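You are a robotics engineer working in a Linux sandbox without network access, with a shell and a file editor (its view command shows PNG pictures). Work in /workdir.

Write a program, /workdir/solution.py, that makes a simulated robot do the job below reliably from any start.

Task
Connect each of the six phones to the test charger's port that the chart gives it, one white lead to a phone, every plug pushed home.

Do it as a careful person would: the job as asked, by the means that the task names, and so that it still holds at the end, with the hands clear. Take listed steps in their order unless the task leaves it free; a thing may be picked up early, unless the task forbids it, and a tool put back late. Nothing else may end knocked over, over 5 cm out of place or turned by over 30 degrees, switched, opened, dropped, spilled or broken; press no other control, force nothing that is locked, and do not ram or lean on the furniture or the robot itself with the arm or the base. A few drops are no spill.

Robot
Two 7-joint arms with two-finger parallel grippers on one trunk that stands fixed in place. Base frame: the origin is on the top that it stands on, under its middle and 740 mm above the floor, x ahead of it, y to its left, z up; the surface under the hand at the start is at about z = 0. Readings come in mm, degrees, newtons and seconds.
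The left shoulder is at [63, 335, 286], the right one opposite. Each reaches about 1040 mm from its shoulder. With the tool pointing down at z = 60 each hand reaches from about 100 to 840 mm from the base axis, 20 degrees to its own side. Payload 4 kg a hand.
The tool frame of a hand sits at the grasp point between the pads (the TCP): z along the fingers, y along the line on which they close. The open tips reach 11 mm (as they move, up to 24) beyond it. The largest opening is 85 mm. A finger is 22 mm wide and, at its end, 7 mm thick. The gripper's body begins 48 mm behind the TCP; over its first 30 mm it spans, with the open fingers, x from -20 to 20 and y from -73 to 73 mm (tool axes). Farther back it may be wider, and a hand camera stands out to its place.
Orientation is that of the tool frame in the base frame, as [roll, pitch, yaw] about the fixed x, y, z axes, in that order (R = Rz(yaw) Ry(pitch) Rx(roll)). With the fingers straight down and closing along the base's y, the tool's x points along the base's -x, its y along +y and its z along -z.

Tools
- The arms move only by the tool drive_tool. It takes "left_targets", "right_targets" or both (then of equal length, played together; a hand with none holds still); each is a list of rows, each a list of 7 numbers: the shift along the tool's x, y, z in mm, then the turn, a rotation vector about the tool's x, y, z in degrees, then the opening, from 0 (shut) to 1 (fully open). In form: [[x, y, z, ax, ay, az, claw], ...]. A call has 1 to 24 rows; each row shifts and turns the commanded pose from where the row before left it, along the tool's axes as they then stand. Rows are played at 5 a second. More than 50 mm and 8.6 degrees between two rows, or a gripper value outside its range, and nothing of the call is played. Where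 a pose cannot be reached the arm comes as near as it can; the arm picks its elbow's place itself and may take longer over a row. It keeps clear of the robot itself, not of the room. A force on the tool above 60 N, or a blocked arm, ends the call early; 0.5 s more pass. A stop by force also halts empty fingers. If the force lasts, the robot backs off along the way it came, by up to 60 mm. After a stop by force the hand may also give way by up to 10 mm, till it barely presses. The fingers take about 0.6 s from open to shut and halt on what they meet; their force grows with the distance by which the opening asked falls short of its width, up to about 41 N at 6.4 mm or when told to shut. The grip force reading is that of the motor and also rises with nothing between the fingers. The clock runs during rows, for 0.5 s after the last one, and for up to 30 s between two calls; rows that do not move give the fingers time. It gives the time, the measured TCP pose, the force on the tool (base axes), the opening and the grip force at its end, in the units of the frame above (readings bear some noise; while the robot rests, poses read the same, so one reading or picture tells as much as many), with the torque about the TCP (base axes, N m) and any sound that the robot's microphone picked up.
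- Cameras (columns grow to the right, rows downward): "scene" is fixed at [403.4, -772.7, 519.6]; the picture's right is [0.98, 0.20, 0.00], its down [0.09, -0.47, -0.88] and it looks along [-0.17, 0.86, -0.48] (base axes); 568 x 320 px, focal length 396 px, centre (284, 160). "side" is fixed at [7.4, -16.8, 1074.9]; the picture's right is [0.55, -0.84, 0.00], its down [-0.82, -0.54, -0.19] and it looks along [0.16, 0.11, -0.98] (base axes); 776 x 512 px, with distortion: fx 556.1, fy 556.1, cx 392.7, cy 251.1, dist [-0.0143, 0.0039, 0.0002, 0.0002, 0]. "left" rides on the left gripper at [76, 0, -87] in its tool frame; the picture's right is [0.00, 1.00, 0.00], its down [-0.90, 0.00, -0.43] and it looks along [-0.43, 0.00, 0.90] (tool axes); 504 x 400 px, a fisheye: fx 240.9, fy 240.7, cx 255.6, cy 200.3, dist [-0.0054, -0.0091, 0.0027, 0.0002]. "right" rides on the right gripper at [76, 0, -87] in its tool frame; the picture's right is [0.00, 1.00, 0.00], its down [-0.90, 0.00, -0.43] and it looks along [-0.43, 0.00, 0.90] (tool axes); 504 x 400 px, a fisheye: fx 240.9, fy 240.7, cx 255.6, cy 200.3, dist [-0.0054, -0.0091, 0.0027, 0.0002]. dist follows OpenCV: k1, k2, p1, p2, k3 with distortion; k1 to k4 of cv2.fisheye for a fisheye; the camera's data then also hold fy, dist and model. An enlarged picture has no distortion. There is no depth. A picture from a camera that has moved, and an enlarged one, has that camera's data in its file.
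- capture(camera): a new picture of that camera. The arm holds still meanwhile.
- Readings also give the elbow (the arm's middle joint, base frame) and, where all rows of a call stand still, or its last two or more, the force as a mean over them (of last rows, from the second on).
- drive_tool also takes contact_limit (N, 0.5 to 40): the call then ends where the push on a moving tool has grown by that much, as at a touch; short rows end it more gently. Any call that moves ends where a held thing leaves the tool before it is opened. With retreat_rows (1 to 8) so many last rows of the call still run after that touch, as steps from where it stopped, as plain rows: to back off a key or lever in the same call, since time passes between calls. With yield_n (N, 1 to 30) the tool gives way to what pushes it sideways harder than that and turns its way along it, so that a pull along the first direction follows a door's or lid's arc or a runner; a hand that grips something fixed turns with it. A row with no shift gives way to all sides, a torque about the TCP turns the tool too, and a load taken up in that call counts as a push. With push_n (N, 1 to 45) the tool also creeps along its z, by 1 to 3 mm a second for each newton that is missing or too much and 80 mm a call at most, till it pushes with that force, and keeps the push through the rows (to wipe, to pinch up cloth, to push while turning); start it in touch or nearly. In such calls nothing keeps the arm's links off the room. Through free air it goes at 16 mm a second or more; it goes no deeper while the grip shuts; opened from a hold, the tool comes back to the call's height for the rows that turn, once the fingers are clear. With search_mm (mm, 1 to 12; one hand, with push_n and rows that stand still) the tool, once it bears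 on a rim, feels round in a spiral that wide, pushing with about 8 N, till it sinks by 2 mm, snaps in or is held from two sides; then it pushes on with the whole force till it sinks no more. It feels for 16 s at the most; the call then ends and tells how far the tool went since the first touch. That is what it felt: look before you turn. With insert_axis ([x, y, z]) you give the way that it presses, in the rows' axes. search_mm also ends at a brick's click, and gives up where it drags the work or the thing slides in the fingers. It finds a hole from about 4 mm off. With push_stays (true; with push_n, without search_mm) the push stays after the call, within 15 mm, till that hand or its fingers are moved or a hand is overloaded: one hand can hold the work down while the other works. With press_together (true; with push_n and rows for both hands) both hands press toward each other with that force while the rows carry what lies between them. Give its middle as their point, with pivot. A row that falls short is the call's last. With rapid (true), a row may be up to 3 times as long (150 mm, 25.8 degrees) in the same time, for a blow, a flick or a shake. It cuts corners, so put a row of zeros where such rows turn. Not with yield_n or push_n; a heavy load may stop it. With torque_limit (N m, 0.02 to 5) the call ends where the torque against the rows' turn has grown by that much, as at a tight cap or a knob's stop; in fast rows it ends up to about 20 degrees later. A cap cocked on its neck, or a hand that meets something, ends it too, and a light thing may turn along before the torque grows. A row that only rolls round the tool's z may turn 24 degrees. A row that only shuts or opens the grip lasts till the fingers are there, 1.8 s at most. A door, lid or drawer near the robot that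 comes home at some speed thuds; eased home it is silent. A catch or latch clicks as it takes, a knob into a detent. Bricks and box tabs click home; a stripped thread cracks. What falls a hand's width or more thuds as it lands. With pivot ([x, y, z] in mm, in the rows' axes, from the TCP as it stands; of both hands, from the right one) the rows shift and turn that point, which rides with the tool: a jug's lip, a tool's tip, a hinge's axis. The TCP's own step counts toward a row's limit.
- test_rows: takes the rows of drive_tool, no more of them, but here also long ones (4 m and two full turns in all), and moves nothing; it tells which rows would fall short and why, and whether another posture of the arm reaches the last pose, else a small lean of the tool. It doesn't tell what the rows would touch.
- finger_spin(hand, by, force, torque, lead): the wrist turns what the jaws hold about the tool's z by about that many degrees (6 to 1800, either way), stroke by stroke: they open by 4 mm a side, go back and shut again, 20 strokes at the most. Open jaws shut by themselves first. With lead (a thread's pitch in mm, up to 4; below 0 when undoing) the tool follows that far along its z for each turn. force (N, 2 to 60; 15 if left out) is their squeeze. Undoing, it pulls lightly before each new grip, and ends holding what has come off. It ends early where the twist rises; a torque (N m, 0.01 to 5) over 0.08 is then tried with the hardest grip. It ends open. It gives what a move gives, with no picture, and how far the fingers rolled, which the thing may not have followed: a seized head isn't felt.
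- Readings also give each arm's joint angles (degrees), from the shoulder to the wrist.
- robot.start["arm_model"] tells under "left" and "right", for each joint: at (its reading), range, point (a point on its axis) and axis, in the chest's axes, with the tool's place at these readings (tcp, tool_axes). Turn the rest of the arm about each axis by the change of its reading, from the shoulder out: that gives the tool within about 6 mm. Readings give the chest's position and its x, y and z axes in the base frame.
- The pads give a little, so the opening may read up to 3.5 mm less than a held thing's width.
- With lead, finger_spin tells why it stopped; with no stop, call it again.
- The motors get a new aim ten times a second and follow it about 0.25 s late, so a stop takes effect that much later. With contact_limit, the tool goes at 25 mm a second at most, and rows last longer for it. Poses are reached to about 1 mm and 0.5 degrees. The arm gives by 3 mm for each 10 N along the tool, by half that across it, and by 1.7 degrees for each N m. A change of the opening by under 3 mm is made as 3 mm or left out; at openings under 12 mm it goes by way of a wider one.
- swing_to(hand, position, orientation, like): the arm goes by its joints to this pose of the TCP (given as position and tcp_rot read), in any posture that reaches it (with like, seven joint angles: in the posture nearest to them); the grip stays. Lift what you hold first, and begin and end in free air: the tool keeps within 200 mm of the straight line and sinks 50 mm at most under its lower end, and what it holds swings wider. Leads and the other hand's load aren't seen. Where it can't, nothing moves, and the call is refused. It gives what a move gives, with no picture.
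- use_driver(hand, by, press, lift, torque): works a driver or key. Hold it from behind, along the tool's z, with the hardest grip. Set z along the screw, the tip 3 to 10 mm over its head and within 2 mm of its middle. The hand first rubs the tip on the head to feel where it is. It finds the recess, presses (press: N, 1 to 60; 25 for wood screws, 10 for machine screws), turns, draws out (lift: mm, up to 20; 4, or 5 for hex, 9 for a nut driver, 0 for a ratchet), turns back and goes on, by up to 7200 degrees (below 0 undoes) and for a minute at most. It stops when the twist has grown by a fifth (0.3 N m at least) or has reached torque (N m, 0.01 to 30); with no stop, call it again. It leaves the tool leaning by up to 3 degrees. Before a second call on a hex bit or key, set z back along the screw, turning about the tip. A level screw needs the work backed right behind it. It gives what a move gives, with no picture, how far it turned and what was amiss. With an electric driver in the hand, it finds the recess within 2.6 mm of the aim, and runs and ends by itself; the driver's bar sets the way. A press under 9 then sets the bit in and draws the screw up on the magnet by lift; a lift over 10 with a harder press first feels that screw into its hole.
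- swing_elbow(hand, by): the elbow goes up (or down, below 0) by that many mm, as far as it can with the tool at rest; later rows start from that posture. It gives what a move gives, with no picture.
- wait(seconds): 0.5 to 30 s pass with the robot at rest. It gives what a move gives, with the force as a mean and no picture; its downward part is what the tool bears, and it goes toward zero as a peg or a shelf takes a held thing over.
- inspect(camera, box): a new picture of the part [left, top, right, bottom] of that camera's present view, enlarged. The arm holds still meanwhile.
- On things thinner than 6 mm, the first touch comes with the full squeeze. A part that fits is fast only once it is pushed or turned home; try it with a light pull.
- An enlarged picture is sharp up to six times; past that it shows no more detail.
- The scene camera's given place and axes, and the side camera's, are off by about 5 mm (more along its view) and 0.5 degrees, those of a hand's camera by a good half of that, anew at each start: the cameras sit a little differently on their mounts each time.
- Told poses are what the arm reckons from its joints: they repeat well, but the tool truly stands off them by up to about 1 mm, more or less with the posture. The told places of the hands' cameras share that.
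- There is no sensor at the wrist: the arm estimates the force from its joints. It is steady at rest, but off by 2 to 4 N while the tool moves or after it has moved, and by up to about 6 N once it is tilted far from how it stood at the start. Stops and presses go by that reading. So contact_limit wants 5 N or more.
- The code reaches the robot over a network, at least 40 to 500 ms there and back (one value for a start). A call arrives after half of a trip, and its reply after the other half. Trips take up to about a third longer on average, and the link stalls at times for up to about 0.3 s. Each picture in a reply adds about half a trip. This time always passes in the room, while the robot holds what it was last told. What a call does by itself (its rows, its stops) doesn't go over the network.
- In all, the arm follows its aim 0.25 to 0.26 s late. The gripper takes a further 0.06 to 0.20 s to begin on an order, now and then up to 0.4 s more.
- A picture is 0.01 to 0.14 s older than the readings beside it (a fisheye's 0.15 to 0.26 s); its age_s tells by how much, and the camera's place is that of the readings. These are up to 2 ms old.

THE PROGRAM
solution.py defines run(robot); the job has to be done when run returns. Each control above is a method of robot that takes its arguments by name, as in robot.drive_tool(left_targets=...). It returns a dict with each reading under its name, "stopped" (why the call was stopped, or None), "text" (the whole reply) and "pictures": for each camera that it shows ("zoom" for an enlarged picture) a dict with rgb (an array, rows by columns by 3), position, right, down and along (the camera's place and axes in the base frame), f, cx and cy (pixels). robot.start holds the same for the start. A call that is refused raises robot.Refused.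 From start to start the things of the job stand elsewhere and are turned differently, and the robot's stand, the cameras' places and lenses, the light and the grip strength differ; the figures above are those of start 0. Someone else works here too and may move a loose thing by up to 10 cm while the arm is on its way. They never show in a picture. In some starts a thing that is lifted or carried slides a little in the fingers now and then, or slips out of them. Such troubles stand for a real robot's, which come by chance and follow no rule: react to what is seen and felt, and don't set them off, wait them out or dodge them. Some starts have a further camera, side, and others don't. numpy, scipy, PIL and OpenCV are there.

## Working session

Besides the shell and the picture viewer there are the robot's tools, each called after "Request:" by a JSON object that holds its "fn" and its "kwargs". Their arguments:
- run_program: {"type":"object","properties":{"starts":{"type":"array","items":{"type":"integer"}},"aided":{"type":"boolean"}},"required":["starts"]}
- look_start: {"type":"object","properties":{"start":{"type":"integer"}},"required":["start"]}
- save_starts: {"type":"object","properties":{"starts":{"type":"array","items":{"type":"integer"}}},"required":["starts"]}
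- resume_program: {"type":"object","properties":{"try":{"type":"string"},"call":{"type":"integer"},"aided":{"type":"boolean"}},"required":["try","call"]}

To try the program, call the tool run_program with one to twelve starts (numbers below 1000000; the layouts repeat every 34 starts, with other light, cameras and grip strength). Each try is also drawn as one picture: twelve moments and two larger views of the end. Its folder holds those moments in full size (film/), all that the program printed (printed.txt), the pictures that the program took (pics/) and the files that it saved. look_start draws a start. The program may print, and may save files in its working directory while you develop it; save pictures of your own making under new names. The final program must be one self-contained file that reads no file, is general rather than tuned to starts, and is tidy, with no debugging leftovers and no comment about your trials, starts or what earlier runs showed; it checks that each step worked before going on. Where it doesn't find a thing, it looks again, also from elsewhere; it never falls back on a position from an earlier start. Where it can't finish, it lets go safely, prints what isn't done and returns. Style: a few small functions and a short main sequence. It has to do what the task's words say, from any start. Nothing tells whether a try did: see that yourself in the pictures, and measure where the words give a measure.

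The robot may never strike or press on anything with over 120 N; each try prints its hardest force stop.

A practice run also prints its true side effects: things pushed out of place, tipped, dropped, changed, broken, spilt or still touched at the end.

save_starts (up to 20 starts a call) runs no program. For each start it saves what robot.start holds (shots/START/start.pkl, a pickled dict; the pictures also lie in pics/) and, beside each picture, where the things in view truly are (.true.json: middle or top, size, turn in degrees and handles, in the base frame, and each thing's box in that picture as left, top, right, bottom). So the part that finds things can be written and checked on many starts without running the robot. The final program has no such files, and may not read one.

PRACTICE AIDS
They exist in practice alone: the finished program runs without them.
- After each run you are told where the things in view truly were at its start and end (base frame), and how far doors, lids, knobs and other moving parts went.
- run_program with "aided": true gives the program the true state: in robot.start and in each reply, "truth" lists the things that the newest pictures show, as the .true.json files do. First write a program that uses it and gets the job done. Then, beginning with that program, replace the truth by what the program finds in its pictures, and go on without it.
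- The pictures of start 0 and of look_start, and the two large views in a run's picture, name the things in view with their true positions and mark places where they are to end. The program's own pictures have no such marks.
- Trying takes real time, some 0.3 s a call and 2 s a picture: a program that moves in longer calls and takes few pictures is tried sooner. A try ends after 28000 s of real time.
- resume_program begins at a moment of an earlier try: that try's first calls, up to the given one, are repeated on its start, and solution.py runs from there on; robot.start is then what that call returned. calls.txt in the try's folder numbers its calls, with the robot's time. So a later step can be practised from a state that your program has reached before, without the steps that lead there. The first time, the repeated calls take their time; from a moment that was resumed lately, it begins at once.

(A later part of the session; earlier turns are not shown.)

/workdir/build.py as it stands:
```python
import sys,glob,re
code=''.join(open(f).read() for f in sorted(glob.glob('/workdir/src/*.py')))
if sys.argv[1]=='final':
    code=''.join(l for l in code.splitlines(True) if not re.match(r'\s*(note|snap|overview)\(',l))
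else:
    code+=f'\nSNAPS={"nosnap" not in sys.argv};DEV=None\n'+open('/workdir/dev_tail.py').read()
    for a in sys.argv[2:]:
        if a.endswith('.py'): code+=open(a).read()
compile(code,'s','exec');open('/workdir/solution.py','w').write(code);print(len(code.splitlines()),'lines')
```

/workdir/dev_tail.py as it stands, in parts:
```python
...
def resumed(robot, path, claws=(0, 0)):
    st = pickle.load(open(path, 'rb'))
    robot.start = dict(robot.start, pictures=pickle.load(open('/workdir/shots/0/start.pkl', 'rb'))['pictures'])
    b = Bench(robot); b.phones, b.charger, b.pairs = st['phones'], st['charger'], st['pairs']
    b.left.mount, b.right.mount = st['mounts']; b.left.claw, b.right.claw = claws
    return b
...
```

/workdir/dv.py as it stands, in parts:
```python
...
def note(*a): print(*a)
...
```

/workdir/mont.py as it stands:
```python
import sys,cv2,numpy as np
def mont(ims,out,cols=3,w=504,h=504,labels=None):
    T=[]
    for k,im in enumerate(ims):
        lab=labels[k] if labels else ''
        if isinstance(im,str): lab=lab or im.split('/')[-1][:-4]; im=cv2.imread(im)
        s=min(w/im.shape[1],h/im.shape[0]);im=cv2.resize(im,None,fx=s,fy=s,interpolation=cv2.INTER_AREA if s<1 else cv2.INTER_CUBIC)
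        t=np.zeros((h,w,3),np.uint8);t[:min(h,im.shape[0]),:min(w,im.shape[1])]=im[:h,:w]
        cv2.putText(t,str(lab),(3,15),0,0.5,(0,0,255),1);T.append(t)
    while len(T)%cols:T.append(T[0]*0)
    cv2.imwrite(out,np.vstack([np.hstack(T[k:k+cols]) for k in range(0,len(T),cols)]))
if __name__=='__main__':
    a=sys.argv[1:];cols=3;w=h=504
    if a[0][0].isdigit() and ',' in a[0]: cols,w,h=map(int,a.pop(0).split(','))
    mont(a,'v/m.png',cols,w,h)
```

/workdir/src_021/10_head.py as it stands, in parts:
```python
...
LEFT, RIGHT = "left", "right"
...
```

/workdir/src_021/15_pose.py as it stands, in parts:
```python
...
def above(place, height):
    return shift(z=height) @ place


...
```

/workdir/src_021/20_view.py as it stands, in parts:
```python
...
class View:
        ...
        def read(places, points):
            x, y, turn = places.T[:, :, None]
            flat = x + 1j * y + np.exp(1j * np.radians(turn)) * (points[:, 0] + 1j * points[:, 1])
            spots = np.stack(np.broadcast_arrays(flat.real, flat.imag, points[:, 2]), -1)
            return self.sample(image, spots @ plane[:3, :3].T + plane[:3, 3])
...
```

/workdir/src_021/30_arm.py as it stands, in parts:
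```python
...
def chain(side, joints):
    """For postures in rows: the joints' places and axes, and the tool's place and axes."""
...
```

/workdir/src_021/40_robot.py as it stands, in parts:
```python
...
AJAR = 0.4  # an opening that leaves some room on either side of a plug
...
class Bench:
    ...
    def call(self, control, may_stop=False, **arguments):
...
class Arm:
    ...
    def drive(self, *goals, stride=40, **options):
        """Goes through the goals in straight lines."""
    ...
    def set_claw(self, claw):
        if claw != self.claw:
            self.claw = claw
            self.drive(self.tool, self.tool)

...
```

Request:
{"fn": "run_program", "kwargs": {"starts": [9,12,2,15], "aided": true}}

```text
start 9: the program ran to its end; ended at 108 s after 43 calls; force stops 0; side effects: cr lead4 a is still touched; picture: runs/022_start9/film.png
truly, at the start (base frame, mm): white charging lead middle [272.0, 160.0, 2.0]; charging lead plug middle [213.0, 81.0, 4.0], turned -25.0 degrees; charging lead plug middle [251.0, 63.0, 4.0], turned -25.0 degrees; white charging lead middle [257.0, 337.0, 2.0]; charging lead plug middle [267.0, 228.0, 4.0], turned 16.0 degrees; charging lead plug middle [307.0, 240.0, 4.0], turned 16.0 degrees; white charging lead middle [363.0, 278.0, 2.0]; charging lead plug middle [354.0, 168.0, 4.0], turned 7.0 degrees; charging lead plug middle [396.0, 173.0, 4.0], turned 7.0 degrees; white charging lead middle [132.0, -237.0, 4.0]; charging lead plug middle [80.0, -136.0, 4.0], turned 16.0 degrees; charging lead plug middle [124.0, -130.0, 4.0], turned 18.0 degrees; white charging lead middle [150.0, -183.0, 3.0]; charging lead plug middle [169.0, -75.0, 4.0], turned -23.0 degrees; charging lead plug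 middle [209.0, -89.0, 4.0], turned -17.0 degrees; white charging lead middle [399.0, -331.0, 2.0]
truly, at the end (base frame, mm): white charging lead middle [272.0, 160.0, 2.0]; charging lead plug middle [213.0, 81.0, 4.0], turned -25.0 degrees; charging lead plug middle [251.0, 63.0, 4.0], turned -25.0 degrees; white charging lead middle [257.0, 337.0, 2.0]; charging lead plug middle [267.0, 228.0, 4.0], turned 16.0 degrees; charging lead plug middle [307.0, 240.0, 4.0], turned 16.0 degrees; white charging lead middle [363.0, 278.0, 2.0]; charging lead plug middle [354.0, 168.0, 4.0], turned 7.0 degrees; charging lead plug middle [396.0, 173.0, 4.0], turned 7.0 degrees; white charging lead middle [239.0, -81.0, 276.0]; charging lead plug middle [258.0, -94.0, 179.0], turned 172.0 degrees; charging lead plug middle [227.0, -78.0, 158.0], turned 173.0 degrees; white charging lead middle [242.0, -62.0, 363.0]; charging lead plug middle [260.0, -34.0, 507.0], turned -23.0 degrees; charging lead plug middle [233.0, -39.0, 199.0], turned 130.0 degrees; white charging lead middle [399.0, -331.0, 2.0]

start 12: the program ran to its end; ended at 110 s after 44 calls; force stops 0; side effects: cr lead4 a is still touched; picture: runs/022_start12/film.png
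truly, at the start (base frame, mm): white charging lead middle [295.0, 197.0, 2.0]; charging lead plug middle [230.0, 109.0, 4.0], turned -25.0 degrees; charging lead plug middle [267.0, 90.0, 4.0], turned -25.0 degrees; white charging lead middle [297.0, 330.0, 3.0]; charging lead plug middle [265.0, 223.0, 4.0], turned -4.0 degrees; charging lead plug middle [310.0, 221.0, 4.0], turned -7.0 degrees; white charging lead middle [434.0, 319.0, 2.0]; charging lead plug middle [385.0, 220.0, 4.0], turned -15.0 degrees; charging lead plug middle [426.0, 210.0, 4.0], turned -15.0 degrees; white charging lead middle [263.0, -186.0, 3.0]; charging lead plug middle [220.0, -85.0, 4.0], turned 12.0 degrees; charging lead plug middle [261.0, -76.0, 4.0], turned 12.0 degrees; white charging lead middle [253.0, -329.0, 2.0]; charging lead plug middle [285.0, -223.0, 4.0], turned -28.0 degrees; charging lead plug middle [322.0, -243.0, 4.0], turned -28.0 degrees; white charging lead middle [354.0, -339.0, 2.0]
truly, at the end (base frame, mm): white charging lead middle [295.0, 197.0, 2.0]; charging lead plug middle [230.0, 109.0, 4.0], turned -25.0 degrees; charging lead plug middle [267.0, 90.0, 4.0], turned -25.0 degrees; white charging lead middle [297.0, 330.0, 3.0]; charging lead plug middle [265.0, 223.0, 4.0], turned -4.0 degrees; charging lead plug middle [310.0, 221.0, 4.0], turned -7.0 degrees; white charging lead middle [434.0, 319.0, 2.0]; charging lead plug middle [385.0, 220.0, 4.0], turned -15.0 degrees; charging lead plug middle [426.0, 210.0, 4.0], turned -15.0 degrees; white charging lead middle [187.0, -110.0, 4.0]; charging lead plug middle [285.0, -89.0, 4.0], turned 106.0 degrees; charging lead plug middle [273.0, -176.0, 4.0], turned 53.0 degrees; white charging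 lead middle [227.0, -148.0, 343.0]; charging lead plug middle [257.0, -107.0, 513.0], turned -27.0 degrees; charging lead plug middle [232.0, -155.0, 143.0], turned 157.0 degrees; white charging lead middle [354.0, -339.0, 2.0]

start 2: the program ran to its end; ended at 89 s after 44 calls; force stops 0; side effects: cr lead3 b is still touched; picture: runs/022_start2/film.png
truly, at the start (base frame, mm): white charging lead middle [63.0, 153.0, 2.0]; charging lead plug middle [89.0, 46.0, 4.0], turned 25.0 degrees; charging lead plug middle [127.0, 64.0, 4.0], turned 25.0 degrees; white charging lead middle [266.0, 251.0, 2.0]; charging lead plug middle [223.0, 147.0, 4.0], turned -12.0 degrees; charging lead plug middle [264.0, 143.0, 4.0], turned -9.0 degrees; white charging lead middle [331.0, 276.0, 2.0]; charging lead plug middle [309.0, 171.0, 4.0], turned 1.0 degrees; charging lead plug middle [350.0, 167.0, 4.0], turned 5.0 degrees; white charging lead middle [167.0, -179.0, 3.0]; charging lead plug middle [92.0, -98.0, 4.0], turned 32.0 degrees; charging lead plug middle [128.0, -75.0, 4.0], turned 31.0 degrees; white charging lead middle [213.0, -222.0, 3.0]; charging lead plug middle [188.0, -115.0, 4.0], turned 3.0 degrees; charging lead plug middle [230.0, -113.0, 4.0], turned 3.0 degrees; white charging lead middle [418.0, -300.0, 2.0]
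truly, at the end (base frame, mm): white charging lead middle [63.0, 153.0, 2.0]; charging lead plug middle [89.0, 46.0, 4.0], turned 25.0 degrees; charging lead plug middle [127.0, 64.0, 4.0], turned 25.0 degrees; white charging lead middle [266.0, 251.0, 2.0]; charging lead plug middle [223.0, 147.0, 4.0], turned -12.0 degrees; charging lead plug middle [264.0, 143.0, 4.0], turned -9.0 degrees; white charging lead middle [331.0, 276.0, 2.0]; charging lead plug middle [309.0, 171.0, 4.0], turned 1.0 degrees; charging lead plug middle [350.0, 167.0, 4.0], turned 5.0 degrees; white charging lead middle [261.0, -62.0, 348.0]; charging lead plug middle [240.0, -45.0, 154.0], turned 135.0 degrees; charging lead plug middle [250.0, -32.0, 516.0], turned 30.0 degrees; white charging lead middle [265.0, -77.0, 230.0]; charging lead plug middle [304.0, -93.0, 220.0], turned 167.0 degrees; charging lead plug middle [262.0, -81.0, 60.0], turned 150.0 degrees; white charging lead middle [418.0, -300.0, 2.0]

start 15: the program ran to its end; ended at 48 s after 16 calls; force stops 0; side effects: none; picture: runs/022_start15/film.png
truly, at the start (base frame, mm): white charging lead middle [161.0, 222.0, 2.0]; charging lead plug middle [140.0, 114.0, 4.0], turned 0.0 degrees; charging lead plug middle [182.0, 114.0, 4.0], turned 0.0 degrees; white charging lead middle [242.0, 330.0, 2.0]; charging lead plug middle [228.0, 221.0, 4.0], turned 4.0 degrees; charging lead plug middle [270.0, 224.0, 4.0], turned 4.0 degrees; white charging lead middle [343.0, 339.0, 2.0]; charging lead plug middle [306.0, 235.0, 4.0], turned -9.0 degrees; charging lead plug middle [348.0, 229.0, 4.0], turned -9.0 degrees; white charging lead middle [144.0, -270.0, 3.0]; charging lead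 plug middle [116.0, -160.0, 4.0], turned 8.0 degrees; charging lead plug middle [159.0, -163.0, 4.0], turned 7.0 degrees; white charging lead middle [191.0, -286.0, 3.0]; charging lead plug middle [193.0, -180.0, 4.0], turned -11.0 degrees; charging lead plug middle [235.0, -181.0, 4.0], turned -13.0 degrees; white charging lead middle [376.0, -286.0, 2.0]
truly, at the end (base frame, mm): white charging lead middle [161.0, 222.0, 2.0]; charging lead plug middle [140.0, 114.0, 4.0], turned 0.0 degrees; charging lead plug middle [182.0, 114.0, 4.0], turned 0.0 degrees; white charging lead middle [242.0, 330.0, 2.0]; charging lead plug middle [228.0, 221.0, 4.0], turned 4.0 degrees; charging lead plug middle [270.0, 224.0, 4.0], turned 4.0 degrees; white charging lead middle [343.0, 339.0, 2.0]; charging lead plug middle [306.0, 235.0, 4.0], turned -9.0 degrees; charging lead plug middle [348.0, 229.0, 4.0], turned -9.0 degrees; white charging lead middle [144.0, -270.0, 3.0]; charging lead plug middle [116.0, -160.0, 4.0], turned 8.0 degrees; charging lead plug middle [159.0, -163.0, 4.0], turned 7.0 degrees; white charging lead middle [191.0, -286.0, 3.0]; charging lead plug middle [193.0, -180.0, 4.0], turned -11.0 degrees; charging lead plug middle [235.0, -181.0, 4.0], turned -13.0 degrees; white charging lead middle [376.0, -286.0, 2.0]
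```

```bash
cd /workdir; for s in 9 12 2 15; do echo == $s; grep -v -E "survey|calib|plugs|before" runs/022_start$s/log.txt | cut -c1-170 | tail -12; done; python3 - <<'E'
from mont import mont
import glob
fs=[]
for s in (9,2,12):
    g=sorted(glob.glob(f'runs/022_start{s}/pics/*scene.png'));fs+=[g[-5],g[-1]]
mont(fs,'v/m.png',2,850,480,['9 lifted','9 end','2 lifted','2 end','12 lifted','12 end'])
E
```

```text
== 9
 21    74 closed right [12.8]
 23    77 lifted ((216 -99 61) (168 -76 45) (261 -32 383) (241 -32 83))
 24    79 low (0 0 20) ok
 26    81 low (0 30 -20) ok
 29    84 higher ((261 -99 117) (233 -80 94) (261 -33 443) (237 -41 136))
 30    86 high (0 0 20) ok
 32    88 high (0 30 -20) ok
 36    95 vertical 70 ((262 -92 178) (232 -76 155) (261 -33 505) (237 -39 198))
 39    99 vertical 140 ((262 -94 180) (232 -77 157) (260 -33 508) (236 -39 200))
 42   107 side 80 ((258 -94 179) (227 -78 158) (260 -34 507) (233 -39 199))
 42   107 opening [12.8]
 43   107 END real 122.80
== 12
 22    69 closed right [13.3]
 24    72 lifted ((329 -53 9) (272 -193 5) (258 -106 379) (265 -109 19))
 25    74 low (0 0 20) ok
 27    77 low (0 30 -20) ok
 30    79 higher ((327 -58 12) (274 -197 12) (257 -106 439) (284 -129 73))
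 31    81 high (0 0 20) ok
 33    84 high (0 30 -20) ok
 37    94 vertical 70 ((285 -89 4) (273 -176 4) (257 -106 438) (267 -153 70))
 40   100 vertical 140 ((257 -106 513) (232 -156 144))
 43   109 side 80 ((257 -107 513) (232 -155 143))
 43   109 opening [12.9]
 44   109 END real 142.23
== 2
 22    59 closed right [12.9]
 24    62 lifted ((223 -38 59) (249 -31 383) (349 -113 141) (256 -100 18))
 25    63 low (0 0 20) ok
 27    65 low (0 30 -20) ok
 30    67 higher ((220 -72 94) (249 -32 443) (323 -81 166) (252 -93 19))
 31    68 high (0 0 20) ok
 33    70 high (0 30 -20) ok
 37    78 vertical 70 ((217 -41 94) (249 -32 443) (294 -89 148) (257 -78 19))
 40    82 vertical 140 ((243 -47 154) (250 -33 516) (314 -88 223) (268 -78 62))
 43    88 side 80 ((240 -45 154) (250 -32 516) (304 -93 220) (262 -81 60))
 43    88 opening [12.9]
 44    88 END real 118.22
== 15
    try: (DEV or _run)(p)
         ~~~~~~~~~~~~~^^^
  File "solution.py", line 1147, in DEV
    plug = pick(R, plug, LIFTING[0]); R.drive(*pick_path(plug, LIFTING[0])[2:]); show(b, 'lifted')
  File "solution.py", line 738, in pick
    arm.go(*pick_path(plug, style))
    ~~~~~~^^^^^^^^^^^^^^^^^^^^^^^^^
  File "solution.py", line 605, in go
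    raise Trouble(f"the {self.side} arm has no way to {goals[0][:3, 3].round()}")
<run_path>.Trouble: the right arm has no way to [ 158. -151.   84.]

 16    48 END real 41.02
```

View /workdir/v/m.png

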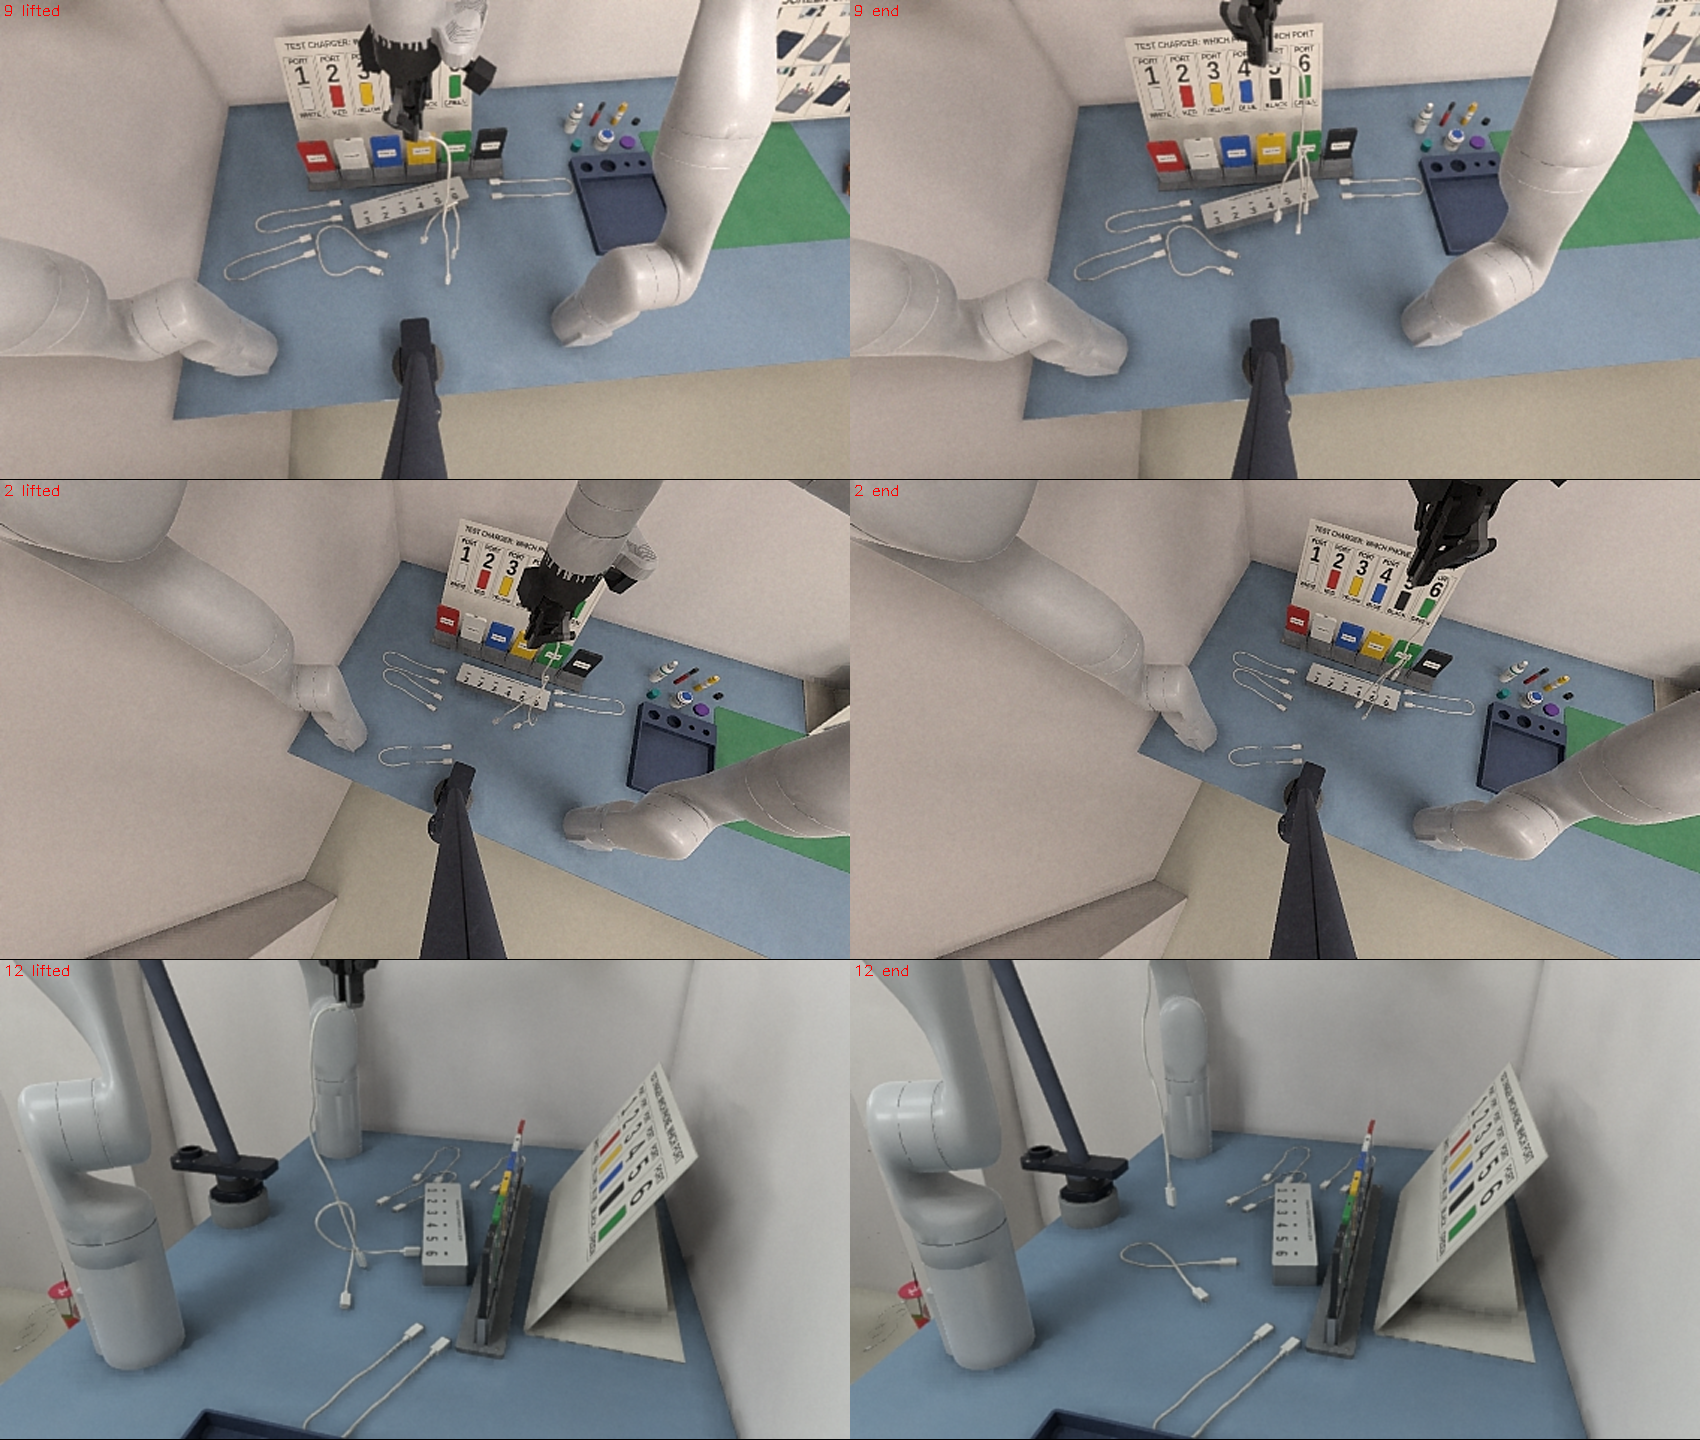

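```bash
cd /workdir
cat > x3.py <<'E'

def DEV(robot):
    b = resumed(robot, '/workdir/runs/021_start12/state.pkl', (AJAR, 0)); R = b.right
    def to(q, tag, back=True):
        q0 = R.read('joint angles'); _, _, p, a = chain(RIGHT, np.array([q], float))
        try:
            b.call('swing_to', hand=RIGHT, position=p[0].tolist(), orientation=Rotation.from_matrix(a[0]).as_euler('xyz', degrees=True).tolist(), like=list(map(float, q)))
            note(tag, 'ok', R.read('joint angles'))
            return True
        except b.robot.Refused as e: note(tag, str(e)); return False
    q0 = R.read('joint angles'); q1 = np.array([84.2, 10.2, 62.0, 95.0, -33.5, 88.1, -81.1]); note(q0)
    if to(q1, 'full'): return
    to(q0 + [0, 0, 0, 0, 0, 0, 5], 'q7+5')
    to(q0 + [0, 0, 0, -5, 0, 0, 5], 'q4-5')
    for part in (0.1, 0.3, 0.5, 0.7, 1):
        if not to(q0 + (q1 - q0) * part, part): break
    R.drive(above(R.tool, 60))
    if to(q1, 'after lift'): return
    R.set_claw(AJAR); b.call('wait', seconds=2)
    to(q1, 'after drop')
E
python3 build.py dev x3.py
```

```text
1147 lines
```

Request:
{"fn": "resume_program", "kwargs": {"try": "021_start12", "call": 101}}

```text
start 12: the program ran to its end; ended at 299 s after 10 calls; force stops 0; side effects: cr lead4 a is still touched; picture: runs/023_start12/film.png
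truly, at the start (base frame, mm): white charging lead middle [295.0, 197.0, 2.0]; charging lead plug middle [230.0, 109.0, 4.0], turned -25.0 degrees; charging lead plug middle [267.0, 90.0, 4.0], turned -25.0 degrees; white charging lead middle [297.0, 330.0, 3.0]; charging lead plug middle [265.0, 223.0, 4.0], turned -4.0 degrees; charging lead plug middle [310.0, 221.0, 4.0], turned -7.0 degrees; white charging lead middle [434.0, 319.0, 2.0]; charging lead plug middle [385.0, 220.0, 4.0], turned -15.0 degrees; charging lead plug middle [426.0, 210.0, 4.0], turned -15.0 degrees; white charging lead middle [263.0, -186.0, 3.0]; charging lead plug middle [220.0, -85.0, 4.0], turned 12.0 degrees; charging lead plug middle [261.0, -76.0, 4.0], turned 12.0 degrees; white charging lead middle [253.0, -329.0, 2.0]; charging lead plug middle [285.0, -223.0, 4.0], turned -28.0 degrees; charging lead plug middle [322.0, -243.0, 4.0], turned -28.0 degrees; white charging lead middle [354.0, -339.0, 2.0]
truly, at the end (base frame, mm): white charging lead middle [295.0, 197.0, 2.0]; charging lead plug middle [230.0, 109.0, 4.0], turned -25.0 degrees; charging lead plug middle [267.0, 90.0, 4.0], turned -25.0 degrees; white charging lead middle [297.0, 330.0, 3.0]; charging lead plug middle [265.0, 223.0, 4.0], turned -4.0 degrees; charging lead plug middle [310.0, 221.0, 4.0], turned -7.0 degrees; white charging lead middle [420.0, 65.0, 120.0]; charging lead plug middle [467.0, 115.0, 159.0], turned 92.0 degrees; charging lead plug middle [345.0, 112.0, 51.0], turned -77.0 degrees; white charging lead middle [210.0, -313.0, 3.0]; charging lead plug middle [193.0, -477.0, 4.0], turned 1.0 degrees; charging lead plug middle [352.0, -228.0, 4.0], turned 114.0 degrees; white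 charging lead middle [259.0, -98.0, 180.0]; charging lead plug middle [276.0, -48.0, 341.0], turned 29.0 degrees; charging lead plug middle [287.0, -142.0, 13.0], turned -161.0 degrees; white charging lead middle [354.0, -339.0, 2.0]
```

```bash
cd /workdir; grep -v REFUSED runs/023_start12/log.txt | cut -c1-170
```

```text
  0     0 [128.5 18.8 108.1 90.1 -18.1 96.6 -139.1]
  0     0 full it found no way there; nothing moved
  1   286 q7+5 ok [131.8 20.4 116.8 92.0 -18.5 98.3 -128.6]
  2   287 q4-5 ok [131.1 20.8 116.6 86.7 -19.1 98.6 -128.5]
  3   289 0.10 ok [127.8 19.7 112.5 92.5 -20.2 97.6 -127.9]
  4   290 0.30 ok [123.6 14.9 104.1 93.8 -21.1 94.2 -120.1]
  5   292 0.50 ok [114.4 9.1 89.3 94.7 -20.7 90.4 -113.4]
  6   294 0.70 ok [102.6 8.1 78.1 95.7 -24.6 88.9 -101.4]
  7   296 1 ok [86.7 7.4 63.9 96.8 -31.3 87.5 -82.0]
  9   299 after lift ok [84.6 7.3 61.4 96.7 -31.1 87.4 -81.9]
  9   299 END real 330.14
```

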